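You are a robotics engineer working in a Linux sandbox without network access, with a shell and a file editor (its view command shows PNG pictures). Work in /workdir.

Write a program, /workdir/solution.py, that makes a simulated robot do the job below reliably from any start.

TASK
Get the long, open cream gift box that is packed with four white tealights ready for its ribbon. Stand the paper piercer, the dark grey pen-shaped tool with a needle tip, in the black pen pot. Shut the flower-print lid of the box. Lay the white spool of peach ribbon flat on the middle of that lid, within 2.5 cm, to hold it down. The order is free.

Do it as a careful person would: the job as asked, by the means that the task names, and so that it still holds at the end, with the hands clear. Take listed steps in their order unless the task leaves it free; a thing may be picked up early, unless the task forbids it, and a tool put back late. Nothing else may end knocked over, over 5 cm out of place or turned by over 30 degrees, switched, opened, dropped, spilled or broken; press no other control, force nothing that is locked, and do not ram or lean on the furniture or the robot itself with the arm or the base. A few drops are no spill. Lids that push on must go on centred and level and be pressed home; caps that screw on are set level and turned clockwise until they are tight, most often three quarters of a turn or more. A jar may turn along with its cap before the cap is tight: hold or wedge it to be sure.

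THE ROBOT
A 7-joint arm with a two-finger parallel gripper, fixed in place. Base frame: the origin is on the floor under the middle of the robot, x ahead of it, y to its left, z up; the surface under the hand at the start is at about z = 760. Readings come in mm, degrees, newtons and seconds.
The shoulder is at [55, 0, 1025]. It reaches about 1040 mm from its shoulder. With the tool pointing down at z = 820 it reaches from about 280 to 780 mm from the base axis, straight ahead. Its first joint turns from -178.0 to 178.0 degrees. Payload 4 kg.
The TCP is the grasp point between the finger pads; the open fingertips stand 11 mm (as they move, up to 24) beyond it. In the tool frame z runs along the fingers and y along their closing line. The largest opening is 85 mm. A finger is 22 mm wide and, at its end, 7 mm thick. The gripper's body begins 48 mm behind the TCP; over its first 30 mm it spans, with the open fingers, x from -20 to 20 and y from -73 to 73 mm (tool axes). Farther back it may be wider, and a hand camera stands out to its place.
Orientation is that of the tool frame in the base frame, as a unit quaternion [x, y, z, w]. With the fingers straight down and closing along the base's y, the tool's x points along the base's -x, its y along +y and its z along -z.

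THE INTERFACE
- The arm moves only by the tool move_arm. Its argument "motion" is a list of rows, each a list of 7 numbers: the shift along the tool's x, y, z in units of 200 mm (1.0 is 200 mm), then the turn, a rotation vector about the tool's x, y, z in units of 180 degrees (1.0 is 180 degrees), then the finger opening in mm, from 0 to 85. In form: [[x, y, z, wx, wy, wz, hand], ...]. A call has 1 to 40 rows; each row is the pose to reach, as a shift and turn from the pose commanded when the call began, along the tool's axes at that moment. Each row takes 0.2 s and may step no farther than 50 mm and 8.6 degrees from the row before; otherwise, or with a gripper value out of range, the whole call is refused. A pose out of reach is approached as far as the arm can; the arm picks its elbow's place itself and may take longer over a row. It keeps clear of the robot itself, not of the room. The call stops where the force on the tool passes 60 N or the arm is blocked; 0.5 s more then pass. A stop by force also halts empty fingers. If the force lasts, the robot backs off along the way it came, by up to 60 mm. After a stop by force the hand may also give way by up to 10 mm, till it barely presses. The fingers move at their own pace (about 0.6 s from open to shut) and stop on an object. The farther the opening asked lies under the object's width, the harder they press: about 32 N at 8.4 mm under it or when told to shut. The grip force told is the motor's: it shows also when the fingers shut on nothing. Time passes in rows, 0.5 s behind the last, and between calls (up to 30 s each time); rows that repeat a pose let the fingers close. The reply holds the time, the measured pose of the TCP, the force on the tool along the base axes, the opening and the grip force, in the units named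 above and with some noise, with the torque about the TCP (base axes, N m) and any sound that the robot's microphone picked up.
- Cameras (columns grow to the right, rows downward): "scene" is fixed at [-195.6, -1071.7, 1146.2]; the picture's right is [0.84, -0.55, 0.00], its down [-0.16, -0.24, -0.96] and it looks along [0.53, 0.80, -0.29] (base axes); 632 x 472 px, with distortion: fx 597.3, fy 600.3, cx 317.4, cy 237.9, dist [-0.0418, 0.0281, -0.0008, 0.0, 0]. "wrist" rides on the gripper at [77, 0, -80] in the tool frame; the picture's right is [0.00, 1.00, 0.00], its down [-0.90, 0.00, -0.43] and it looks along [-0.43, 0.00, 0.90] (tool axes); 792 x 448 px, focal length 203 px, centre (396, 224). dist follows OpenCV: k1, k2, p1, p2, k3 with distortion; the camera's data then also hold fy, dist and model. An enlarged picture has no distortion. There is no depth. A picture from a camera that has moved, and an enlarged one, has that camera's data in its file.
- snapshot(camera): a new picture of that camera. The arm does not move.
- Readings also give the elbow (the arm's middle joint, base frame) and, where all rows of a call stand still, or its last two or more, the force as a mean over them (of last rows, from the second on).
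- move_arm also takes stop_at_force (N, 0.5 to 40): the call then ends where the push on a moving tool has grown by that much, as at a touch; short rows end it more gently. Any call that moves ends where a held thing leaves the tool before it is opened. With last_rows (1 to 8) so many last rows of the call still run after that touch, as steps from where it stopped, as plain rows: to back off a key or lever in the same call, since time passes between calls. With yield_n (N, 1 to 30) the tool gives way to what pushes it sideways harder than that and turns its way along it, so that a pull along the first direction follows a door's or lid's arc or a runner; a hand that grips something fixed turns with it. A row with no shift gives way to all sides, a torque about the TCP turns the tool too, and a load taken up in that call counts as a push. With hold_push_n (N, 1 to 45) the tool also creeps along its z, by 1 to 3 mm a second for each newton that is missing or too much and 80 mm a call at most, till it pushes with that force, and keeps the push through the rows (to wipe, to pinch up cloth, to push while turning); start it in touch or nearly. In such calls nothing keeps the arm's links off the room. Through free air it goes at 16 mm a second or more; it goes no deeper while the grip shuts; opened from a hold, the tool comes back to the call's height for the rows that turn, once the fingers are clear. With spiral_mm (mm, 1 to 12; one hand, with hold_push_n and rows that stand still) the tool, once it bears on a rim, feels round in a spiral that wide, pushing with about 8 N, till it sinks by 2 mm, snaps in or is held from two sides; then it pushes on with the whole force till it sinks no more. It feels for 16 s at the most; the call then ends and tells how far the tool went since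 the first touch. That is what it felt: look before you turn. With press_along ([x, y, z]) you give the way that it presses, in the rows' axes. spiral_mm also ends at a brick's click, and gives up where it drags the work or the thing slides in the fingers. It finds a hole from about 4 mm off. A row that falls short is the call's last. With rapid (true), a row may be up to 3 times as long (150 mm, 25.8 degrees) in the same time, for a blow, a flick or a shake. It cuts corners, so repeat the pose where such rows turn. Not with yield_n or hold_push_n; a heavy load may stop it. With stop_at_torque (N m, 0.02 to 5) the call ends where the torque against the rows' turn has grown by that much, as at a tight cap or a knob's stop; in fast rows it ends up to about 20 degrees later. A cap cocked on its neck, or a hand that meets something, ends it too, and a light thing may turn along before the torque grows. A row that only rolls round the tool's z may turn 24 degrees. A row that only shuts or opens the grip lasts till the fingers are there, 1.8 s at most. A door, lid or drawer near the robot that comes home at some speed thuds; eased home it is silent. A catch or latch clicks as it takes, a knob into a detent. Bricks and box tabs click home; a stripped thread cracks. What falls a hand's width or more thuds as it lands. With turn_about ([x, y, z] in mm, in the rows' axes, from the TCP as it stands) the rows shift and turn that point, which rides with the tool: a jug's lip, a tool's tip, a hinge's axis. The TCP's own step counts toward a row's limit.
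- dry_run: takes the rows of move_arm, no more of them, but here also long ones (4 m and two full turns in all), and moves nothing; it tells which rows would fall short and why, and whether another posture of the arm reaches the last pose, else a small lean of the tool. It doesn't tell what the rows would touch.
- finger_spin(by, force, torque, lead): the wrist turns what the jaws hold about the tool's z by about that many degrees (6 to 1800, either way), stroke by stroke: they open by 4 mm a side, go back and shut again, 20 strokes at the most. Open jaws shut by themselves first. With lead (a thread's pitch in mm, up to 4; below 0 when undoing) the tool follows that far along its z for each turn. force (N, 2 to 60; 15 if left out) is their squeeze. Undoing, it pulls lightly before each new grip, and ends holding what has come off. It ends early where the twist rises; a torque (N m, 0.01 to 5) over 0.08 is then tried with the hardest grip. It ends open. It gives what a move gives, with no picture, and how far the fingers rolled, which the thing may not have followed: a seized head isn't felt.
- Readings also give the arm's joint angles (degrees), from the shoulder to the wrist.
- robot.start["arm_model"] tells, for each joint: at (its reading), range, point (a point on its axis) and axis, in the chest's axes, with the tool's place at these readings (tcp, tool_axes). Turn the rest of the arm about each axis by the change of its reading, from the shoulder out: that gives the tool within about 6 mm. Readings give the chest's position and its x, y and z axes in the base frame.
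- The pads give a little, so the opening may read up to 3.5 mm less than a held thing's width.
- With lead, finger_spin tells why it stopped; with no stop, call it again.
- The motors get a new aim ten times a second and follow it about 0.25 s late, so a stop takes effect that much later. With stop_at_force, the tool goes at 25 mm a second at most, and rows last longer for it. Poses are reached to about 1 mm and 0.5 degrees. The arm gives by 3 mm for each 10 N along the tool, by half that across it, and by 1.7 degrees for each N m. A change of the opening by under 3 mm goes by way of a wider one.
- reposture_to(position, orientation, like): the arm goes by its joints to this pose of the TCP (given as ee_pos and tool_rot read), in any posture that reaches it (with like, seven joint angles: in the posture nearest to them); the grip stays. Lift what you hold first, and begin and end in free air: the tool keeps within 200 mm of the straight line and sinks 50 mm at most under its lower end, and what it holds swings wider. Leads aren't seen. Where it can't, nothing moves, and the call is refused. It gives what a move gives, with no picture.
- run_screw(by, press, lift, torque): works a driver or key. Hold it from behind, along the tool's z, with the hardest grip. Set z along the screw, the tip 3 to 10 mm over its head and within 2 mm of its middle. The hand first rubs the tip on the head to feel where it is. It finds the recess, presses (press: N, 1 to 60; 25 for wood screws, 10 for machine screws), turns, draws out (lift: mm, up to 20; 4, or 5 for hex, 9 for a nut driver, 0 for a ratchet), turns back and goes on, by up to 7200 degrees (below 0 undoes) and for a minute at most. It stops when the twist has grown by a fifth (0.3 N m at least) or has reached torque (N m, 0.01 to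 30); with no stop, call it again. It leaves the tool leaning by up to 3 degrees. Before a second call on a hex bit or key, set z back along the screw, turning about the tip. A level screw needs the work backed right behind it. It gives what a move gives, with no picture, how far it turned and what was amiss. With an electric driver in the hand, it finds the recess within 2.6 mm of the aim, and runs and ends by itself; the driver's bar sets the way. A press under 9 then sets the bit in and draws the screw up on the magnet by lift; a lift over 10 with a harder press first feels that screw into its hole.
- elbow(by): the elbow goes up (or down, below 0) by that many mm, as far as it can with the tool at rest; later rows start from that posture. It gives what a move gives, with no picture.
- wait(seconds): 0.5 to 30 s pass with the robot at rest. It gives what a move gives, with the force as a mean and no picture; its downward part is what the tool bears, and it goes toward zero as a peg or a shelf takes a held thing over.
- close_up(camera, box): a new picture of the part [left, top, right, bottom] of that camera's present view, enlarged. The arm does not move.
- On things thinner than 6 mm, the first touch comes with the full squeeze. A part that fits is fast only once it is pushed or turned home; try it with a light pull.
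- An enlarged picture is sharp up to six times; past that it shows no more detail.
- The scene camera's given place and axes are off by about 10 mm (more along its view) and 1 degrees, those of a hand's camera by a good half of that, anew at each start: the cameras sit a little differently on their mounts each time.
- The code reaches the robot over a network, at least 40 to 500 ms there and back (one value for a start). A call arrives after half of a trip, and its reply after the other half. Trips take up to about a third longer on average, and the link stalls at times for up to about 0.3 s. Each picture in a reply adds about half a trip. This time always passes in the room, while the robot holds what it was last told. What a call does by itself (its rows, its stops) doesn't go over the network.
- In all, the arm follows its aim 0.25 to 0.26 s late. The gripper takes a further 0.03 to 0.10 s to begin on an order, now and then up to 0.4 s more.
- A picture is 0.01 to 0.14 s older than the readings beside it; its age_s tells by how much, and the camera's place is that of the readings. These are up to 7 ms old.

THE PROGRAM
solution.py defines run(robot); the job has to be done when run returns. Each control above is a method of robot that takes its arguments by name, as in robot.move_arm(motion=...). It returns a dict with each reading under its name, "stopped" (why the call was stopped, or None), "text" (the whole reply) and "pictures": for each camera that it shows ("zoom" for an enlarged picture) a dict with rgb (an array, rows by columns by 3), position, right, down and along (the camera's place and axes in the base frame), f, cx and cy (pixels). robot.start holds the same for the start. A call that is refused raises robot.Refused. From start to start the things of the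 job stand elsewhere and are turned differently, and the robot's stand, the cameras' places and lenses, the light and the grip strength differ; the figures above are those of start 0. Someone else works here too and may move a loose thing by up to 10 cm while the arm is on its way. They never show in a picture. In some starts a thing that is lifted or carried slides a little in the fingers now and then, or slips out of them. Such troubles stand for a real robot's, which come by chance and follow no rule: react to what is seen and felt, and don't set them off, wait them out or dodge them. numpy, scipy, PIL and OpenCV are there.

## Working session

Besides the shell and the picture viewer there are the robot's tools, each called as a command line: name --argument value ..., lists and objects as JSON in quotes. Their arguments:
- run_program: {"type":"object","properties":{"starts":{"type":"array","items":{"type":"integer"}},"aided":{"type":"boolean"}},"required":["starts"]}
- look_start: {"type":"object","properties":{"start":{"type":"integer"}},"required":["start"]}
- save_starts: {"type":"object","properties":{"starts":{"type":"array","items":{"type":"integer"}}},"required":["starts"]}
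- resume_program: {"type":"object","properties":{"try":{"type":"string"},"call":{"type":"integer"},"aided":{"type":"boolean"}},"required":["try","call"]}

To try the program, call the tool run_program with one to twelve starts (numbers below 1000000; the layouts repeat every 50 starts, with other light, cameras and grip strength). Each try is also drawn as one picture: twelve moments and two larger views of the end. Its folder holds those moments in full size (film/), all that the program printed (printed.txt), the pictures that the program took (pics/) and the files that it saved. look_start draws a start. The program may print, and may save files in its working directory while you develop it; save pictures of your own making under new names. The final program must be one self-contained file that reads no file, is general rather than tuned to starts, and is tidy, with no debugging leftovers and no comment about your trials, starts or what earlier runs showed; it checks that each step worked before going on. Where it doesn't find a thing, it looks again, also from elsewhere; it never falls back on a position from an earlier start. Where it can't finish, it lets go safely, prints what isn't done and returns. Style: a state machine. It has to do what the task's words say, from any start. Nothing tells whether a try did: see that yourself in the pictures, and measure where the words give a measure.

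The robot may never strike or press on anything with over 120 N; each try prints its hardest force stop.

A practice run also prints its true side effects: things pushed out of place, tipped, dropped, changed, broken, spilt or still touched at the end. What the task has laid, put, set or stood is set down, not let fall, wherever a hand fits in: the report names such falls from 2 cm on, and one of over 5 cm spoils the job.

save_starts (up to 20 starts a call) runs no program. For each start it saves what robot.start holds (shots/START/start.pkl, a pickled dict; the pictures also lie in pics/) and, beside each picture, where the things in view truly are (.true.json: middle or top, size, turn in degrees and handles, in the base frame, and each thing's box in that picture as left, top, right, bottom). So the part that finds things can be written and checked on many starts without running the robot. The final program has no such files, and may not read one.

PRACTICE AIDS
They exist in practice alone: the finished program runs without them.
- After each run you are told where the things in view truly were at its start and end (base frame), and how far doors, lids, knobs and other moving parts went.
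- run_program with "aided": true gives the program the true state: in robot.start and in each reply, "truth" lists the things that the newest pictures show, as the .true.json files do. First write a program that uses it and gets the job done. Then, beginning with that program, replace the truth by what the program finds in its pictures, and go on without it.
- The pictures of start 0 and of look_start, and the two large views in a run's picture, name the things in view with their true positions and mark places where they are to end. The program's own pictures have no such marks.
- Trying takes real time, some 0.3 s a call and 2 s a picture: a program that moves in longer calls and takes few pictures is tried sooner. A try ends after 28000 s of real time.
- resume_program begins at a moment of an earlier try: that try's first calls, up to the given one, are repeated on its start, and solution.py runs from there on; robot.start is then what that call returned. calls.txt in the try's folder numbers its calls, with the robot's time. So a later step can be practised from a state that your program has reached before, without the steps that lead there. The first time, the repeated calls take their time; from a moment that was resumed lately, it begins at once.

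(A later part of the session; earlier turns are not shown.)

```bash
cd /workdir && wc -l src/*.py && cat src/1_core.py src/2_arm.py
```

```text
  152 src/1_core.py
  209 src/2_arm.py
  177 src/3_eye.py
  402 src/4_find.py
  177 src/5_pot.py
  231 src/6_plan.py
  413 src/7_job.py
 1761 total
"""Get the tealight gift box ready for its ribbon.

A state machine shuts the lid, stands the paper piercer in the pen pot and lays
the ribbon spool on the lid. Things are found with the hand camera, looked at
again right before they are touched, and every step is checked afterwards.
Lengths are in mm, angles in degrees, forces in N.
"""
from collections import Counter
from contextlib import suppress
from dataclasses import dataclass, replace
from functools import lru_cache
from itertools import combinations, product

import cv2
import numpy as np
from scipy import ndimage, optimize
from scipy.spatial.transform import Rotation

UP = np.array([0.0, 0.0, 1.0])
TABLE = 760.0
CLUTTER_HEIGHT = 45.0               # of the things that lie about on the table
OPEN = 85.0
WRIST_TURN = 145.0                  # either way from the plain posture, whatever the elbow does

BOX_LENGTH, BOX_WIDTH, BOX_HEIGHT = 162.0, 40.0, 20.0
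TEALIGHT_RADIUS, TEALIGHT_PITCH, TEALIGHT_TOP = 18.0, 38.2, 16.0
SPOOL_RADIUS, SPOOL_HOLE, SPOOL_HEIGHT = 41.5, 10.0, 13.0
PIERCER_LENGTH, BARREL_LENGTH, PIERCER_RADIUS = 133.0, 111.0, 5.0
POT_RADIUS, POT_HEIGHT, POT_FLOOR, PENS_HEIGHT = 40.0, 98.0, 4.0, 180.0
PAD_LENGTH, PAD_WIDTH, PAD_HEIGHT = 433.0, 279.0, 5.0

BACK_HOLD = 22.0                    # from the piercer's back end to the pinch, past its rounded tail
OVER_PENS = PENS_HEIGHT + 8         # the needle's height before it goes down
NEEDLE_GAP = 44.0                   # the most that it may be left over the pot's floor
PEN_CLEARANCE = 7.0                 # a leaning pen slips at a light touch
ROUND_PIERCER = 24.0                # the opening with which the fingers go down round it
LET_GO = 15.0                       # the opening that frees it between the pens
ON_SPOOL = 72.0                     # the opening asked to hold the spool


class Setback(Exception):
    """A step did not go as planned; the state machine looks again and retries."""


# --------------------------------------------------------------------------
# Geometry
# --------------------------------------------------------------------------

def norm(vector):
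    return np.linalg.norm(vector, axis=-1)


def wrap(angle):
    return (angle + 180.0) % 360.0 - 180.0


def bearing(vector):
    return float(np.degrees(np.arctan2(vector[1], vector[0])))


def level(heading):
    """The horizontal unit vector of that heading."""
    return np.array([np.cos(np.radians(heading)), np.sin(np.radians(heading)), 0.0])


def at_height(point, z):
    return np.array([point[0], point[1], z], float)


def apart(a, b):
    """Horizontal distance."""
    return norm(np.asarray(a)[..., :2] - np.asarray(b)[..., :2])


def turn(axis, angle):
    return cv2.Rodrigues(np.asarray(axis, float) * np.radians(angle))[0]


def angle_between(a, b):
    return np.degrees(np.arccos(np.clip((np.trace(a.T @ b) - 1) / 2, -1, 1)))


def attitude(heading, tilt=0.0):
    """Tool axes with the camera on the side of `heading` and the fingers leaning that way."""
    return turn(UP, heading) @ turn([0, 1, 0], -tilt) @ np.diag([1.0, -1.0, -1.0])


def facing(axes):
    """The heading of an attitude."""
    return bearing(axes[:, 1]) + 90


def ring(centre, radius):
    return centre + radius * np.array([level(heading) for heading in range(0, 360, 30)])


def grid(centre, half, cell):
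    """Points of a level square grid, indexed [row along y, column along x]."""
    steps = np.arange(-half, half + cell / 2, cell)
    x, y = np.meshgrid(steps, steps)
    return np.dstack([x, y, np.zeros_like(x)]) + centre


# --------------------------------------------------------------------------
# The hand's shape, in tool axes
# --------------------------------------------------------------------------

def finger_reach(opening):
    """How far the fingertips stand beyond the TCP; their links swing as they close."""
    return np.sqrt(57.2 ** 2 - (opening / 2 - 5.1) ** 2) - 32.7


def fingertip_pose(point, axes, opening, edge=0.0):
    """The TCP's place that brings the fingertips, `edge` along their width, to that point."""
    return point - axes @ [edge, 0.0, finger_reach(opening)]


def bar(start, end, half_thickness, half_width, spacing):
    """Points on the faces of a bar that runs between two (y, z) places."""
    start, end = np.array([0, *start], float), np.array([0, *end], float)
    along = end - start
    across = np.cross([1.0, 0, 0], along) / norm(along)
    sizes = (norm(along), 2 * half_thickness, 2 * half_width)
    a, b, c = np.meshgrid(*(np.linspace(-1, 1, int(size / spacing) + 2) for size in sizes))
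    on_face = np.max(np.abs([a, b, c]), axis=0) == 1
    return (start + np.outer((a[on_face] + 1) / 2, along)
            + np.outer(b[on_face] * half_thickness, across)
            + np.outer(c[on_face] * half_width, [1, 0, 0]))


@lru_cache(maxsize=None)
def hand_parts(opening):
    """Surface points of the pads, finger links and palm, one array for each convex part."""
    gap, tip = opening / 2, finger_reach(opening)
    crank = np.array([57.0, -64.0]) + np.array([4.0, -22.0]) * opening / OPEN
    finger = [bar((gap + 3.5, tip), (gap + 3.5, tip - 38), 3.5, 11, 5),
              bar((gap + 10.5, tip - 6), (gap + 10.5, tip - 38), 3.5, 11, 5),
              bar((gap + 2, tip - 44), (gap + 32, tip - 46), 7, 13, 6),
              bar((gap + 25, tip - 47), crank, 7, 13, 7),
              bar((gap + 7, tip - 45), (13, -77), 7, 19, 8)]
    return finger + [part * [1, -1, 1] for part in finger] + [bar((0, -48), (0, -95), 40, 20, 9)]


@lru_cache(maxsize=None)
def hand_points(opening):
    return np.vstack(hand_parts(opening))


# Spheres (x, y, z, radius) round the hand, its camera and the wrist.
HAND_SPHERES = np.array([(0, 45, -50, 32), (0, -45, -50, 32), (0, 0, -70, 40), (77, 0, -95, 28),
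                         (-40, 0, -102, 28), (0, 0, -125, 58), (45, 0, -150, 48), (0, 0, -200, 50),
                         (0, 0, -255, 52), (0, 0, -310, 58)], float)


# --------------------------------------------------------------------------
# The arm
# --------------------------------------------------------------------------

class Arm:
    """Moves the tool by absolute poses, in easy postures and clear of the pen pot."""

    def __init__(self, robot):
        self.robot = robot
        self.reading = robot.start
        model = robot.start["arm_model"]
        points = np.array(model["point"])
        self.shoulder = at_height(points[0], points[1][2]) + robot.start["chest position"]
        self.upper_arm = norm(points[3] - points[1])
        self.forearm = norm(points[5] - points[3])
        self.hand_length = norm(model["tcp"] - points[5])
        self.opening = OPEN
        self.load = np.zeros((0, 4))
        self.pot = None
        self.position, self.axes = self.measured
        self.arrivals = 0

    @property
    def measured(self):
        return (np.array(self.reading["ee_pos"], float),
                Rotation.from_quat(self.reading["tool_rot"]).as_matrix())

    @property
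    def pose(self):
        return self.position, self.axes

    @property
    def width(self):
        return self.reading["width"]

    @property
    def holding(self):
        return self.width > self.opening + 6

    def outward(self, point):
        return bearing(point - self.shoulder)

    def works_at(self, point):
        """Whether that place on the table is neither too near, too far nor behind the robot."""
        return 230 < apart(point, self.shoulder) < 960 and -135 < self.outward(point) < 90

    def posture(self, position, axes):
        """Joint angles, elbow and wrist with the elbow on top; None out of reach."""
        wrist = position - self.hand_length * axes[:, 2]
        span = wrist - self.shoulder
        cosine = ((span @ span - self.upper_arm ** 2 - self.forearm ** 2)
                  / (2 * self.upper_arm * self.forearm))
        if abs(cosine) > 1:
            return None
        bend = np.arccos(cosine)
        lean = np.arccos(span[2] / norm(span)) - np.arctan2(
            self.forearm * np.sin(bend), self.upper_arm + self.forearm * cosine)
        swing = np.arctan2(span[1], span[0])
        out = np.array([np.cos(swing), np.sin(swing), 0.0])
        side = np.array([-out[1], out[0], 0.0])
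        ahead = out * np.sin(lean + bend) + UP * np.cos(lean + bend)
        under = out * np.cos(lean + bend) - UP * np.sin(lean + bend)
        x, y, z = axes.T
        twist = np.arctan2(-z @ side, z @ under)
        hinge = side * np.cos(twist) + under * np.sin(twist)
        joints = [swing, lean, 0.0, bend, twist, np.arccos(np.clip(z @ ahead, -1, 1)),
                  np.arctan2(x @ hinge, -y @ hinge)]
        return np.degrees(joints), wrist - self.forearm * ahead, wrist

    def strain(self, position, axes):
        """How awkward a pose is for the joints; infinite near a limit or a singularity."""
        posture = self.posture(position, axes)
        if posture is None:
            return np.inf
        bend, twist, flex, roll = posture[0][3:]
        if not (16 <= bend <= 132 and 18 <= flex <= 112 and abs(twist) <= 115 and abs(roll) <= 172):
            return np.inf
        return ((twist / 90) ** 2 + (roll / 120) ** 2 + ((flex - 65) / 70) ** 2
                + ((bend - 75) / 80) ** 2)

    def pot_gap(self, position, axes, opening=None):
        """The room between the arm, with what it holds, and the pens; a pot not yet found may be anywhere."""
        side = (self.opening if opening is None else opening) / 2 + 6
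        spheres = np.vstack([HAND_SPHERES, self.load, (0, side, 5, 22), (0, -side, 5, 22)])
        centres, radii = spheres[:, :3] @ axes.T + position, spheres[:, 3]
        posture = self.posture(position, axes)
        if posture is not None:
            centres = np.vstack([centres, np.linspace(posture[2], posture[1], 5)])
            radii = np.append(radii, np.linspace(60, 110, 5))
        beside = 0 if self.pot is None else np.maximum(apart(centres, self.pot) - POT_RADIUS - 8, 0)
        above = np.maximum(centres[:, 2] - TABLE - PENS_HEIGHT, 0)
        return np.min(np.hypot(beside, above) - radii)

    def effort(self, poses, opening, least_gap=8.0):
        """The worst strain of those poses, and more the nearer one of them comes to the pot."""
        worst = max(self.strain(*pose) for pose in poses)
        if worst == np.inf:
            return worst
        gap = min(self.pot_gap(*pose, opening) for pose in poses)
        return worst + (max(55 - gap, 0) / 15) ** 2 if gap >= least_gap else np.inf

    def within_reach(self, position, axes):
        """That place, drawn toward the shoulder as far as the outstretched arm needs."""
        span = position - self.hand_length * axes[:, 2] - self.shoulder
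        longest = 0.985 * (self.upper_arm + self.forearm)
        excess = norm(span[:2]) - np.sqrt(max(longest ** 2 - span[2] ** 2, 0))
        return position - level(bearing(span)) * max(excess, 0)

    def leg(self, start, end, step, swing=7.0, curved=False):
        """Poses from start to end. The hand turns the way round that spares its last joint."""
        (p0, a0), (p1, a1) = start, end
        out0, out1 = self.outward(p0), self.outward(p1)
        spin = wrap(facing(a1) - out1) - wrap(facing(a0) - out0) + out1 - out0
        if angle_between(a0, a1) < 20:
            spin = wrap(spin)
        rest = Rotation.from_matrix(a0.T @ turn(UP, -spin) @ a1).as_rotvec(degrees=True)
        length = norm(p1 - p0) * (1.3 if curved else 1.0)
        count = int(np.ceil(max(length / step, (abs(spin) + norm(rest)) / swing, 1e-3)))
        poses = []
        for share in np.arange(1, count + 1) / count:
            position = p0 + (p1 - p0) * share
            axes = turn(UP, spin * share) @ a0 @ turn(rest, share)
            if curved and share < 1:
                radius = np.interp(share, [0, 1], [apart(p0, self.shoulder), apart(p1, self.shoulder)])
                round_base = self.shoulder + level(out0 + (out1 - out0) * share) * radius
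                position = self.within_reach(at_height(round_base, position[2]), axes)
            poses.append((position, axes))
        return poses

    def note(self, reading, aim):
        """Take in a reply, keep track of the commanded pose, and tell whether the aim was reached."""
        self.reading = reading
        position, axes = self.measured
        arrived = (not reading["stopped"] and norm(position - aim[0]) < 6
                   and angle_between(axes, aim[1]) < 2)
        self.arrivals = self.arrivals + 1 if arrived else 0
        trust = max(1 / (self.arrivals + 1), 0.25)
        error = Rotation.from_matrix(aim[1].T @ axes).as_rotvec(degrees=True)
        self.position = aim[0] + (position - aim[0]) * trust
        self.axes = aim[1] @ turn(error, trust)
        return arrived

    def follow(self, poses, **guards):
        """Run through the poses; tell whether the last one was reached."""
        for first in range(0, len(poses), 40):
            part = poses[first:first + 40]
            rows = [[*(self.axes.T @ (position - self.position) / 200),
                     *(Rotation.from_matrix(self.axes.T @ axes).as_rotvec() / np.pi), self.opening]
                    for position, axes in part]
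            if not self.note(self.robot.move_arm(motion=np.array(rows).tolist(), **guards), part[-1]):
                return False
        return True

    def move(self, position, axes=None, step=20.0, **guards):
        """Go in a straight line; tell whether the tool got there."""
        return self.follow(self.leg(self.pose, (position, self.axes if axes is None else axes), step), **guards)

    def touch(self, position, axes=None, force=3.0, step=2.5):
        """Go slowly toward that place; tell whether something stopped the tool on the way."""
        return not self.move(position, axes, step, stop_at_force=force)

    def fingers(self, opening):
        self.opening = opening
        self.follow([self.pose] * 3)
        return self.width

    def weight(self):
        """The downward pull on the tool at rest."""
        return -self.robot.wait(seconds=1.5)["force"][2]

    def route(self, start, end, height=0.0, step=35.0, least_gap=25.0):
        """Up, across and down: the lowest way from that height on that clears the pot."""
        wanted = np.clip(min(self.pot_gap(*start), self.pot_gap(*end)) - 3, least_gap, 60)
        lowest = max(height, min(start[0][2], end[0][2]))
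        for z in np.arange(lowest, max(lowest, TABLE + 380) + 1, 35):
            over_start, over_end = ((self.within_reach(at_height(p, max(p[2], z)), a), a)
                                    for p, a in (start, end))
            poses = self.leg(over_start, over_end, step, curved=True)
            if min(self.pot_gap(*pose) for pose in [over_start, *poses]) >= wanted:
                break
        if over_start[0][2] > start[0][2]:
            poses = self.leg(start, over_start, step) + poses
        if over_end[0][2] > end[0][2]:
            poses += self.leg(over_end, end, step)
        return poses

    def travel(self, position, axes, height=TABLE + 95):
        """Take the empty hand through free air to that pose; if it sticks, by way of the plain posture."""
        if not self.follow(self.route(self.pose, (position, axes), height)):
            self.unwind()
            if not self.follow(self.route(self.pose, (position, axes), height)):
                raise Setback("the arm did not get to its aim")

    def carry(self, poses):
        if not (self.follow(poses) and self.holding):
            raise Setback("the arm did not get to its aim" if self.holding else "what was held slipped out")

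    def unwind(self):
        """Rise, and take the plain posture: elbow on top, camera facing away from the base."""
        out = self.outward(self.position)
        position, axes = at_height(self.shoulder + level(out) * 450, TABLE + 310), attitude(out, 10)
        if not self.follow(self.route(self.pose, (position, axes), TABLE + 160)):
            self.move(self.within_reach(at_height(self.position, position[2]), self.axes))
        with suppress(self.robot.Refused):
            self.note(self.robot.reposture_to(
                position=position.tolist(), orientation=Rotation.from_matrix(axes).as_quat().tolist(),
                like=self.posture(position, axes)[0].tolist()), (position, axes))
```

```bash
cd /workdir && cat src/3_eye.py
```

```text
# --------------------------------------------------------------------------
# The hand camera
# --------------------------------------------------------------------------

def camera_axes(picture):
    axes = np.column_stack([picture["right"], picture["down"], picture["along"]])
    return Rotation.from_matrix(axes).as_matrix()


class View:
    """A picture in which the table is white, with its camera's place and the hand masked out."""

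    def __init__(self, eye, picture, opening, held=()):
        self.eye = eye
        self.given_place, self.given_axes = np.array(picture["position"], float), camera_axes(picture)
        self.focal, self.centre = picture["f"], np.array([picture["cx"], picture["cy"]]) - 0.5
        rgb = picture["rgb"].astype(np.float32)
        self.clear = np.ones(rgb.shape[:2], np.uint8)
        place, axes = eye.mount
        for part in [*hand_parts(round(opening)), *held]:
            seen = (part - place) @ axes
            seen = seen[seen[:, 2] > 12]
            if len(seen) > 2:
                outline = cv2.convexHull((seen[:, :2] / seen[:, 2:] * self.focal + self.centre).astype(np.int32))
                cv2.fillConvexPoly(self.clear, outline, 0)
                cv2.polylines(self.clear, [outline], True, 0, int(self.focal * eye.doubt) + 1)
        pixels = rgb[self.clear > 0] if self.clear.any() else rgb.reshape(-1, 3)
        light = pixels.mean(axis=1)
        low, high = np.percentile(light, [60, 92])
        self.colour = rgb / np.maximum(np.median(pixels[(light >= low) & (light <= high)], axis=0), 1)
        self.grey = self.colour.mean(axis=2)

    @property
    def place(self):
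        return self.given_place + self.given_axes @ self.eye.shift

    @property
    def axes(self):
        return self.given_axes @ self.eye.twist

    def project(self, points):
        seen = (points - self.place) @ self.axes
        return seen[..., :2] / np.maximum(seen[..., 2:], 1e-3) * self.focal + self.centre

    def sample(self, image, points):
        """That image's values at the points, and which of the points are in sight."""
        pixels = np.clip(self.project(points), -9, 9999).astype(np.float32)
        shape = pixels.shape[:-1]
        pixels = pixels.reshape(-1, shape[-1], 2)
        values = cv2.remap(image, pixels, None, cv2.INTER_LINEAR, borderMode=cv2.BORDER_REPLICATE)
        seen = cv2.remap(self.clear, pixels, None, cv2.INTER_NEAREST)
        return values.reshape(shape + image.shape[2:]), seen.reshape(shape) > 0

    def blurred(self, image, point, size):
        """That image without details finer than `size` at the distance of the point."""
        depth = max((point - self.place) @ self.axes[:, 2], 50)
        return cv2.GaussianBlur(image, (0, 0), max(0.4 * size * self.focal / depth, 0.3))


class Eye:
    """Aims the hand camera, takes enlarged pictures and learns how the camera sits on its mount."""

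    def __init__(self, robot, arm):
        self.robot, self.arm = robot, arm
        picture = robot.start["pictures"]["wrist"]
        self.focal = picture["f"]
        self.centre = np.array([picture["cx"], picture["cy"]])
        self.size = np.array(picture["rgb"].shape[1::-1])
        position, axes = arm.measured
        self.given_mount = (axes.T @ (picture["position"] - position), axes.T @ camera_axes(picture))
        self.shift, self.twist = np.zeros(3), np.eye(3)
        self.doubt = 0.12
        self.matches = []

    @property
    def mount(self):
        """The camera's place and axes in the tool's axes."""
        place, axes = self.given_mount
        return place + axes @ self.shift, axes @ self.twist

    def enlarged(self, box, held=()):
        reply = self.robot.close_up(camera="wrist", box=[int(round(edge)) for edge in box])
        return View(self, reply["pictures"]["zoom"], min(self.arm.width, OPEN), held)

    def picture(self, points, held=()):
        """An enlarged picture, from where the hand is, of the part that holds those points."""
        place, axes = self.mount
        seen = ((points - self.arm.position) @ self.arm.axes - place) @ axes
        pixels = seen[:, :2] / np.maximum(seen[:, 2:], 1.0) * self.focal + self.centre
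        low, high = np.clip(pixels.min(axis=0), 0, self.size), np.clip(pixels.max(axis=0), 0, self.size)
        size = self.size * max(np.max((high - low) / self.size), 1 / 6)
        corner = np.clip((low + high - size) / 2, 0, self.size - size)
        return self.enlarged([*corner, *(corner + size)], held)

    def aim(self, target, place, turned=None):
        """The easiest (cost, position, axes) that has the camera at `place`, the target in plain sight."""
        mount_place, mount_axes = self.mount
        out, best = self.arm.outward(place), (np.inf, None, None)
        for offset, tilt in product(range(-120, 121, 20) if turned is None else [turned], range(-10, 51, 6)):
            axes = attitude(out + offset, tilt)
            position = place - axes @ mount_place
            across, down, ahead = (target - place) @ axes @ mount_axes
            if ahead <= 0 or abs(across) > 0.9 * ahead or not -0.55 * ahead < down < 0.0:
                continue
            cost = self.arm.strain(position, axes) + (6 * (down / ahead + 0.28)) ** 2 + (across / ahead) ** 2
            if cost < best[0] and self.arm.pot_gap(position, axes) > 25:
                best = (cost, position, axes)
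        return best

    def look(self, target, offset, half, turned=None):
        """A picture of `half` round the target from that offset, or from nearby where the arm needs it."""
        inward = -level(self.arm.outward(target))
        for rise, retreat in sorted(product((0, 40, 80, 120), (0, 30, 60, 100, 150, 200, -40, -80)),
                                    key=lambda change: change[0] + abs(change[1])):
            _, position, axes = self.aim(target, target + offset + UP * rise + inward * retreat, turned)
            if position is not None:
                self.arm.travel(position, axes)
                return self.picture(ring(target, half))
        raise Setback("no place from which to look")

    def look_around(self, target, half, height=210.0):
        """Three pictures from above, far enough apart to tell heights."""
        out = self.arm.outward(target)
        too_far = max(apart(target, self.arm.shoulder) - 720, 0)
        middle = UP * height - level(out) * (15 + too_far)
        return [self.look(target, middle + level(out + side) * 45, half) for side in (180, 60, -60)]

    def overview(self, heading, radius=470.0):
        """A picture from high up of the whole depth of the table in that direction."""
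        axes = attitude(heading, 22)
        place = at_height(self.arm.shoulder + level(heading) * radius, TABLE + 500)
        self.arm.travel(place - axes @ self.mount[0], axes, TABLE + 240)
        return self.enlarged(np.tile(self.size, 2) * [0.18, 0.0, 0.82, 0.64])

    def landmarks(self, view, centre):
        """Distinct spots round that centre: their places on the table, descriptors and sight rays."""
        points = grid(at_height(centre, TABLE + 5), 210, 0.6)
        grey, seen = view.sample(view.blurred(view.grey, centre, 0.6), points)
        keys, descriptors = cv2.SIFT_create(1500, contrastThreshold=0.02).detectAndCompute(
            np.clip(grey * 200, 0, 255).astype(np.uint8), cv2.erode(seen.astype(np.uint8), np.ones((9, 9))))
        places = points[0, 0] + 0.6 * np.array([(key.pt[0] - 0.25, key.pt[1] - 0.25, 0) for key in keys]).reshape(-1, 3)
        return places, descriptors, (places - view.place) @ view.axes

    def calibrate(self, views, centre):
        """Adjust the camera's seat until the rays toward the same spots meet; tell whether they do."""
        marked = [(view, *self.landmarks(view, centre)) for view in views]
        for pair in combinations([entry for entry in marked if len(entry[1]) > 10], 2):
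            (_, places_a, descriptors_a, _), (_, places_b, descriptors_b, _) = pair
            found = [(best.queryIdx, best.trainIdx)
                     for best, second in cv2.BFMatcher().knnMatch(descriptors_a, descriptors_b, k=2)
                     if best.distance < 0.7 * second.distance
                     and apart(places_a[best.queryIdx], places_b[best.trainIdx]) < 45]
            for indices in found[::len(found) // 120 + 1]:
                self.matches.append([np.column_stack([view.given_axes, view.given_place, rays[index]])
                                     for (view, _, _, rays), index in zip(pair, indices)])
        if len(self.matches) < 60:
            return False
        matches = np.array(self.matches)
        axes, places, rays = matches[..., :3], matches[..., 3], matches[..., 4]

        def misses(seat):
            starts = places + axes @ seat[:3]
            ways = np.einsum("...ij,...j->...i", axes, rays @ turn(seat[3:], 1).T)
            across = np.cross(ways[:, 0], ways[:, 1])
            return np.sum((starts[:, 1] - starts[:, 0]) * across, axis=1) / norm(across)

        seat, prior = np.zeros(6), np.diag([0.02] * 3 + [2.0] * 3)
        for tolerance in np.geomspace(4, 0.3, 12):
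            miss = misses(seat)
            slopes = np.column_stack([(misses(seat + step) - miss) / 1e-3 for step in np.eye(6) * 1e-3])
            weighted = slopes.T / (1 + (miss / tolerance) ** 2)
            seat -= np.linalg.solve(weighted @ slopes + prior, weighted @ miss + prior @ seat)
        self.shift, self.twist = seat[:3], turn(seat[3:], 1)
        self.doubt = 0.04
        return np.median(abs(misses(seat))) < 0.8
```

```bash
cd /workdir && cat src/4_find.py
```

```text
# --------------------------------------------------------------------------
# Finding things by their looks
# --------------------------------------------------------------------------

@dataclass(frozen=True)
class Look:
    """How a thing looks from above: a pattern of brightness on a level plane."""
    name: str
    paint: object       # brightness at (along, across); NaN where it does not matter
    half: tuple         # half the pattern's length and width
    height: float       # of the plane over the thing's foot
    mix: tuple          # the weights of red, green and blue in the brightness
    enough: float       # the least likeness, seen from near, that tells the thing
    afar: object = None     # another look that serves better from far off

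    @property
    def round(self):
        return self.half[0] == self.half[1]

    def image(self, view, point, cell):
        return view.blurred(np.clip(view.colour @ np.float32(self.mix), -0.5, 1.5), point, cell)


@dataclass
class Sighting:
    """A thing's place: the middle of its foot, and the heading of its length."""
    look: Look
    foot: np.ndarray
    heading: float
    likeness: float = 0.0

    def offsets(self, points):
        """Those points along, across and over the thing."""
        return (points - self.foot) @ turn(UP, self.heading)


def paint_open_box(along, across):
    nearest = (np.clip(np.floor(along / TEALIGHT_PITCH), -2, 1) + 0.5) * TEALIGHT_PITCH
    outside = np.maximum(abs(along) - BOX_LENGTH / 2, abs(across) - BOX_WIDTH / 2)
    return np.select([np.hypot(along - nearest, across) < TEALIGHT_RADIUS, outside < -1, outside < 7],
                     [0.78, 0.25, 0.72], np.nan)


def paint_shut_box(along, across):
    outside = np.maximum(abs(along) - BOX_LENGTH / 2, abs(across) - BOX_WIDTH / 2)
    return np.select([outside < 0, outside < 8], [1.0, 0.62], np.nan)


def paint_box_ends(along, across):
    return np.where(abs(along) > SPOOL_RADIUS + 12, paint_shut_box(along, across), np.nan)


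def paint_spool(along, across):
    radius = np.hypot(along, across)
    return np.select([radius < SPOOL_HOLE, radius < 18, radius < 35, radius < SPOOL_RADIUS, radius < 47],
                     [0.35, 0.96, np.nan, 0.96, 0.68], np.nan)


def paint_piercer(along, across):
    """Its barrel alone, which looks much the same from both ends; the dark section's length depends on the side."""
    radius = np.interp(abs(along), [0, 40, 51, BARREL_LENGTH / 2], [PIERCER_RADIUS] * 2 + [4, 2])
    outside = np.hypot(np.maximum(abs(along) - BARREL_LENGTH / 2, 0), np.maximum(abs(across) - radius, 0))
    barrel = np.select([abs(along) < 23, abs(along) > 40], [0.38, 0.7], np.nan)
    halo = np.interp(abs(along), [30, BARREL_LENGTH / 2], [0.56, 0.68])
    return np.select([outside == 0, outside < 9], [barrel, 0.92 - (0.92 - halo) * np.exp(-outside / 6)], np.nan)


def paint_pot_foot(along, across):
    radius = np.hypot(along, across)
    return np.select([radius < POT_RADIUS + 1, radius < 55], [0.22, 0.75], np.nan)


def paint_pot_rim(along, across):
    radius = np.hypot(along, across)
    return np.select([radius < 37, radius < POT_RADIUS + 1, radius < 46], [np.nan, 0.3, 0.8], np.nan)


def paint_pad(along, across):
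    outside = np.maximum(abs(along) - PAD_LENGTH / 2, abs(across) - PAD_WIDTH / 2)
    return np.select([outside < -16, outside < 0, outside < 16], [np.nan, 0.9, -0.1], np.nan)


GREY, CREAM, RED, LAVENDER = (1 / 3, 1 / 3, 1 / 3), (1, 1, -1), (1, 0, 0), (0, -18, 18)
OPEN_BOX = Look("gift box", paint_open_box, (90, 28), TEALIGHT_TOP, GREY, 0.6)
SHUT_BOX = Look("gift box", paint_shut_box, (90, 29), BOX_HEIGHT, CREAM, 0.5)
BOX_ENDS = Look("gift box", paint_box_ends, (90, 29), BOX_HEIGHT, CREAM, 0.5)
SPOOL = Look("ribbon spool", paint_spool, (48, 48), SPOOL_HEIGHT, RED, 0.35)
PIERCER = Look("paper piercer", paint_piercer, (66, 15), PIERCER_RADIUS, RED, 0.55)
POT_FOOT = Look("pen pot", paint_pot_foot, (56, 56), 4.0, GREY, 0.6)
POT_RIM = Look("pen pot", paint_pot_rim, (47, 47), POT_HEIGHT - 2, GREY, 0.2, POT_FOOT)
PAD = Look("paper pad", paint_pad, (233, 156), PAD_HEIGHT, LAVENDER, 0.6)


@lru_cache(maxsize=None)
def pattern(look, cell, heading=0.0):
    """The look's brightness on a square grid, and which cells matter."""
    points = grid(np.zeros(3), cell * np.ceil(np.hypot(*look.half) / cell), cell) @ turn(UP, heading)
    nudges = product(np.linspace(-0.7, 0.7, 4) * cell, repeat=2)
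    shades = np.mean([look.paint(points[..., 0] + a, points[..., 1] + b) for a, b in nudges], axis=0)
    return points, np.nan_to_num(shades).astype(np.float32), np.isfinite(shades)


def concordance(shades, mean, square, product_mean):
    """1 where a picture, given by its moments, has the pattern's shape, contrast and brightness."""
    spread = shades.var() + square - mean ** 2 + 0.1 * (mean - shades.mean()) ** 2
    return 2 * (product_mean - mean * shades.mean()) / spread


def pattern_fits(look, views, points, cell):
    """For each heading, how well the views show the look round each point."""
    centre = points.mean(axis=(0, 1))
    maps = [view.sample(look.image(view, centre, cell), points) for view in views]
    for heading in [0.0] if look.round else np.arange(0.0, 180.0, 5.0):
        _, shades, matters = pattern(look, cell, heading)
        weights = matters.astype(np.float32) / matters.sum()
        total, witnesses = 0.0, 0.05
        for image, seen in maps:
            in_sight, *moments = (
                cv2.filter2D(layer, -1, kernel, borderType=cv2.BORDER_CONSTANT)
                for layer, kernel in ((seen.astype(np.float32), weights), (image, weights),
                                      (image ** 2, weights), (image, weights * shades)))
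            total += (in_sight > 0.9) * concordance(shades[matters], *moments)
            witnesses += in_sight > 0.9
        yield heading, total / witnesses


def dark_bar_fits(views, points, cell):
    """For each heading, how clearly a dark grey bar shows that, unlike a shadow, has pale grey ends."""
    centre = points.mean(axis=(0, 1))
    maps = [view.sample(view.blurred(view.colour, centre, cell), points) for view in views]
    witnesses = sum(seen for _, seen in maps)
    colour = sum(image * seen[..., None] for image, seen in maps) / np.float32(witnesses.clip(1)[..., None])
    grey, brightest = colour.mean(axis=2), colour.max(axis=2)
    in_sight = ndimage.binary_erosion(witnesses, iterations=round(20 / cell))
    for heading in np.arange(0.0, 180.0, 5.0):
        offsets = (grid(np.zeros(3), cell * np.ceil(54 / cell), cell) @ turn(UP, heading))[..., :2]

        def patch(image, middle, half):
            inside = np.all(abs(offsets - middle) < half, axis=2)
            return cv2.filter2D(image, -1, np.float32(inside / inside.sum()), borderType=cv2.BORDER_CONSTANT)

        core = np.array([patch(brightest, (along, 0), (8, 3.5)) for along in (-14, 0, 14)])
        ends = np.array([patch(grey, (along, 0), (5, 3)) for along in (-47, 47)])
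        flanks = sum(patch(grey, (0, across), (21, 3)) for across in (-10, 10)) / 2
        contrast = np.minimum(ends.min(axis=0), flanks).clip(None, 0.7) - core.max(axis=0)
        too_black, too_white = (0.3 - core.min(axis=0)).clip(0), (ends.max(axis=0) - 0.75).clip(0)
        yield heading, (3 * contrast - 6 * too_black - 1.5 * too_white) * in_sight


def search(look, views, centre, half, cell, count=1, spacing=None):
    """Rough sightings within `half` of the centre, the likeliest first, spaced along and across by so much."""
    points = grid(centre + UP * look.height, half + look.half[0], cell)
    best, headings = np.zeros((2, *points.shape[:2]))
    fits = dark_bar_fits(views, points, cell) if look is PIERCER else pattern_fits(look, views, points, cell)
    for heading, fit in fits:
        headings[fit > best] = heading
        best = np.maximum(best, fit)
    sightings = []
    for _ in range(count):
        peak = np.unravel_index(best.argmax(), best.shape)
        sightings.append(Sighting(look, points[peak] - UP * look.height, headings[peak], best[peak]))
        best[norm(sightings[-1].offsets(points)[..., :2] / (spacing or look.half[0])) < 1] = 0
    return sightings


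def fit_pattern(rough, views, cell, part=True):
    """The place near a rough sighting at which that part of its pattern fits all views best.

    The likeness is the worst view's. One view cannot tell the height, which then stays as it is.
    """
    look = rough.look
    points, shades, matters = pattern(look, cell)
    points, shades = points[matters & part] + UP * look.height, shades[matters & part]
    images = [look.image(view, rough.foot, cell) for view in views]
    free = np.eye(4)[[True, True, len(views) > 1, not look.round]]

    def likenesses(change):
        *shift, spin = change @ free
        placed = points @ turn(UP, rough.heading + spin).T + rough.foot + shift
        for view, image in zip(views, images):
            values, seen = view.sample(image, placed)
            values, wanted = values[seen], shades[seen]
            yield (concordance(wanted, values.mean(), np.mean(values ** 2), np.mean(values * wanted))
                   if seen.mean() > 0.6 else 0.0)

    change = np.zeros(len(free))
    for reach in (3.0, 1.0):
        simplex = change + reach * np.vstack([np.zeros(len(free)), np.eye(len(free))])
        change = optimize.minimize(lambda c: -sum(likenesses(c)), change, method="Nelder-Mead", options=dict(
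            initial_simplex=simplex, xatol=0.05, fatol=1e-3, maxfev=200)).x
    *shift, spin = change @ free
    return Sighting(look, rough.foot + shift, rough.heading + spin, min(likenesses(change)))


def refine(rough, views, cell=1.0):
    """The best fit near a rough sighting. The piercer may have one flank in a neighbour's shadow."""
    fits = [fit_pattern(rough, views, cell)]
    if rough.look is PIERCER:
        across = pattern(PIERCER, cell)[0][..., 1]
        halves = [fit_pattern(rough, views, cell, side * across < PIERCER_RADIUS - 1) for side in (-1, 1)]
        fits += [replace(fit, likeness=fit.likeness - 0.15) for fit in halves]
    return max(fits, key=lambda fit: fit.likeness)


def close_sightings(looks, views, centre, half):
    """Fits that are good enough and lie on or just over the table, the best first."""
    fits = []
    for look in looks:
        count, spacing = (10, (30, 7)) if look is PIERCER else (3, None)
        fits += [refine(rough, views) for rough in search(look, views, centre, half, 2.0, count, spacing)]
    return sorted((fit for fit in fits
                   if fit.likeness >= fit.look.enough and -12 < fit.foot[2] - TABLE < CLUTTER_HEIGHT),
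                  key=lambda fit: fit.look.enough - fit.likeness)


def needle_evidence(views, barrel, heading):
    """How clearly a thin line runs on from the barrel's end in that direction; its shadow makes it seem low."""
    along, across = np.meshgrid(BARREL_LENGTH / 2 + np.arange(3, 17, 0.25), np.arange(-7, 7.1, 0.25))
    points = (barrel.foot + UP * (PIERCER_RADIUS + 4) + along[..., None] * level(heading)
              + across[..., None] * level(heading + 90))
    evidence = []
    for view in views:
        grey, seen = view.sample(view.grey, points)
        ridge = np.median(abs(grey[5:-5] - (grey[:-10] + grey[10:]) / 2), axis=1)
        on_axis = abs(across[5:-5, 0]) < 2.5
        evidence.append((ridge[on_axis].max() - ridge[~on_axis].max()) * seen.all())
    return np.mean(evidence)


def cap_evidence(views, barrel):
    """How sharply the barrel's pale ends are set off, both from its dark section and on either side."""
    along, across = np.meshgrid(np.arange(17.0, 51.0), np.arange(-2, 8.1, 0.5))
    edges = []
    for view, end, side in product(views, (0, 180), (90, -90)):
        points = (barrel.foot + UP * PIERCER_RADIUS + along[..., None] * level(barrel.heading + end)
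                  + across[..., None] * level(barrel.heading + side))
        shade = np.log(view.sample(view.grey, points)[0].clip(0.05))
        axis, flank = shade[:9].mean(axis=0), shade[7:, -11:-1]
        edges += [np.max(axis[7:] - axis[:-7]) / 3, abs(flank[3:] - flank[:-3]).max(axis=0).mean()]
    return np.reshape(edges, (len(views), -1)).mean(axis=0).min()


def lid_evidence(views, box, heading):
    """How much of the lid's cream card stands over the box's long edge in that direction."""
    along, rise = np.meshgrid(np.arange(-70, 71, 2.0), np.arange(8, 36, 2.0))
    points = (box.foot + level(heading) * BOX_WIDTH / 2 + along[..., None] * level(heading + 90)
              + UP * BOX_HEIGHT + rise[..., None] * (UP + 0.25 * level(heading)))
    evidence = []
    for view in views:
        colour, seen = view.sample(view.colour, points)
        evidence.append(np.mean((colour[..., 0] - colour[..., 2]) / colour.mean(axis=2).clip(0.2) * seen))
    return np.mean(evidence)


def colours_at(views, points):
    """Hue, saturation and value of what the views show at those points."""
    colours = np.vstack([view.sample(view.colour, points)[0] for view in views])
    return cv2.cvtColor(colours[None], cv2.COLOR_RGB2HSV)[0].T


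def ribbon_share(views, spool):
    """How much of the spool's top is covered by loose ribbon, which spoils its look."""
    points = grid(spool.foot + UP * SPOOL_HEIGHT, SPOOL_RADIUS, 1.5)
    hue, saturation, value = colours_at(views, points[apart(points, spool.foot) < SPOOL_RADIUS])
    return np.mean((abs(hue - 25) < 10) & (saturation > 0.2) & (value > 0.5))


def flower_share(views, box):
    """How much of the lid is printed in bright colours."""
    points = grid(box.foot + UP * BOX_HEIGHT, BOX_LENGTH / 2, 1.0)
    on_lid = np.all(abs(box.offsets(points)[..., :2]) < [BOX_LENGTH / 2 - 3, BOX_WIDTH / 2 - 3], axis=2)
    _, saturation, value = colours_at(views, points[on_lid])
    return np.mean((saturation > 0.25) & (value > 0.75))


def slip_mark(view, axis, across):
    """Along the held piercer's axis from the fingers outward, the index at which its dark section ends."""
    grey, _ = view.sample(view.grey, axis[:, None] + np.multiply.outer(np.arange(-2, 2.1, 0.5), across))
    profile = ndimage.median_filter(np.median(grey, axis=1), 5)
    return int(np.argmax(profile > 1.3 * np.median(profile[:20]) + 0.04))


class TableMap:
    """Which parts of the table are bare: plain, pale and hardly tinted in at least one of the views."""

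    def __init__(self, views, centre, half, cell, tint):
        self.cell = cell
        self.points = grid(at_height(centre, TABLE + 3), half, cell)
        self.bare = np.zeros(self.points.shape[:2], bool)
        for view in views:
            colour, seen = view.sample(view.blurred(view.colour, centre, 6.0), self.points)
            grey = colour.mean(axis=2)
            slope = np.hypot(*np.gradient(grey, cell)) / grey.clip(0.1)
            plain = (slope < 0.014) & (grey > 0.6) & (np.ptp(colour, axis=2) < tint * grey)
            self.bare |= ndimage.binary_erosion(seen & plain)
        self.distances = None

    def mark(self, bare=False, taken=False):
        """Correct the map by what is known, and measure its distances."""
        speck = cv2.getStructuringElement(cv2.MORPH_ELLIPSE, (2 * int(7 / self.cell) + 1,) * 2)
        free = ndimage.binary_opening((self.bare | bare) & np.logical_not(taken), speck)
        self.distances = (ndimage.distance_transform_edt(free) - ndimage.distance_transform_edt(~free)) * self.cell

    def room(self, points):
        """How far the points are from the nearest thing or edge; below zero within a thing or its shadow."""
        cells = np.rint((points - self.points[0, 0])[..., :2] / self.cell).astype(int).clip(0, len(self.bare) - 1)
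        return self.distances[cells[..., 1], cells[..., 0]]

    def crowding(self, points, margin=0.0):
        """How deep those points reach into things; the lower a point, the more it counts."""
        lowness = np.clip((TABLE + CLUTTER_HEIGHT - points[:, 2]) / (CLUTTER_HEIGHT - 15), 0, 1)
        return np.max(np.maximum(margin - self.room(points), 0) * lowness)


def beyond_pad(pad, points):
    """How far the points lie outside the pad's edge; below zero on the pad."""
    beyond = abs(pad.offsets(points)[..., :2]) - [PAD_LENGTH / 2, PAD_WIDTH / 2]
    return norm(beyond.clip(0)) + beyond.max(axis=-1).clip(None, 0)


def beside_piercer(piercer, points):
    """How far the points lie from the piercer's axis."""
    along, across = np.moveaxis(abs(piercer.offsets(points)[..., :2]), -1, 0)
    return np.hypot((along - PIERCER_LENGTH / 2).clip(0), across)


class Scout:
    """Surveys the table and finds things on it, wherever they have got to."""

    def __init__(self, arm, eye):
        self.arm, self.eye = arm, eye
        self.surveys = 0
        self.overviews = []
        self.area = None
        self.pad = None
        self.places = {}
        self.misleads = []

    def survey(self):
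        """Picture the table from high up; later surveys sweep wider and from other places."""
        wider = 17.5 * min(self.surveys, 2)
        self.surveys += 1
        headings = np.arange(-95 - wider, 11 + wider, 35)
        self.arm.unwind()
        if self.arm.outward(self.arm.position) > headings.mean():
            headings = headings[::-1]
        self.overviews = [self.eye.overview(heading) for heading in headings]
        rim = self.arm.shoulder + 950 * np.array([level(heading) for heading in headings])
        low, high = rim.min(axis=0), rim.max(axis=0)
        self.area = at_height((low + high) / 2, TABLE + 3), np.max(high - low) / 2 + 100

    def likeliest(self, looks, views, centre, half, count=3):
        """Places within reach at which the views suggest the thing; those that have misled come later."""
        for look in looks:
            found = [rough for rough in search(look.afar or look, views, centre, half, 2.5, 20)
                     if rough.likeness > 0.5 * look.enough and self.arm.works_at(rough.foot)]
            found.sort(key=lambda s: -s.likeness * 0.7 ** sum(apart(s.foot, place) < 40 for place in self.misleads))
            yield from (rough.foot for rough in found[:count])

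    def leads(self, looks):
        """Places at which to look: where the thing was, round about there, then all over the table."""
        place = self.places.get(looks[0].name)
        if place is None:
            yield from self.likeliest(looks, self.overviews, *self.area)
        else:
            yield place
            inward = -level(self.arm.outward(place))
            wide = self.eye.look(place, UP * 420 + inward * 80, 320)
            yield from self.likeliest(looks, [wide], at_height(place, TABLE + 3), 240, 2)
        self.survey()
        yield from self.likeliest(looks, self.overviews, *self.area)

    def locate(self, *looks, half=115.0, confirm=lambda sighting, views: True):
        """A close sighting of a thing that has one of those looks, and the views that show it."""
        for place in self.leads(looks):
            self.misleads.append(place)
            with suppress(Setback):
                views = self.eye.look_around(place + UP * looks[0].height, half)
                for found in close_sightings(looks, views, place, 40):
                    if confirm(found, views):
                        self.places[found.look.name], self.misleads = found.foot, []
                        return found, views
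        raise Setback(f"the {looks[0].name} was not found")

    def find_pad(self, near):
        """A bright picture washes out the pad's tint, so several may be needed."""
        fits = []
        for aside in (0, -8, 8, -16, 16):
            view = self.eye.overview(self.arm.outward(near) + aside)
            fits.append(refine(search(PAD, [view], at_height(near, TABLE), 250, 5.0)[0], [view], 2.0))
            if fits[-1].likeness > PAD.enough:
                break
        self.pad = max(fits, key=lambda fit: fit.likeness)

    def settled(self, sighting, slack):
        """That sighting, set on the table or the pad unless it is more than `slack` above them."""
        ground = TABLE + PAD_HEIGHT * (beyond_pad(self.pad, sighting.foot) < 0)
        if sighting.foot[2] > ground + slack:
            return sighting
        return replace(sighting, foot=at_height(sighting.foot, ground))
```

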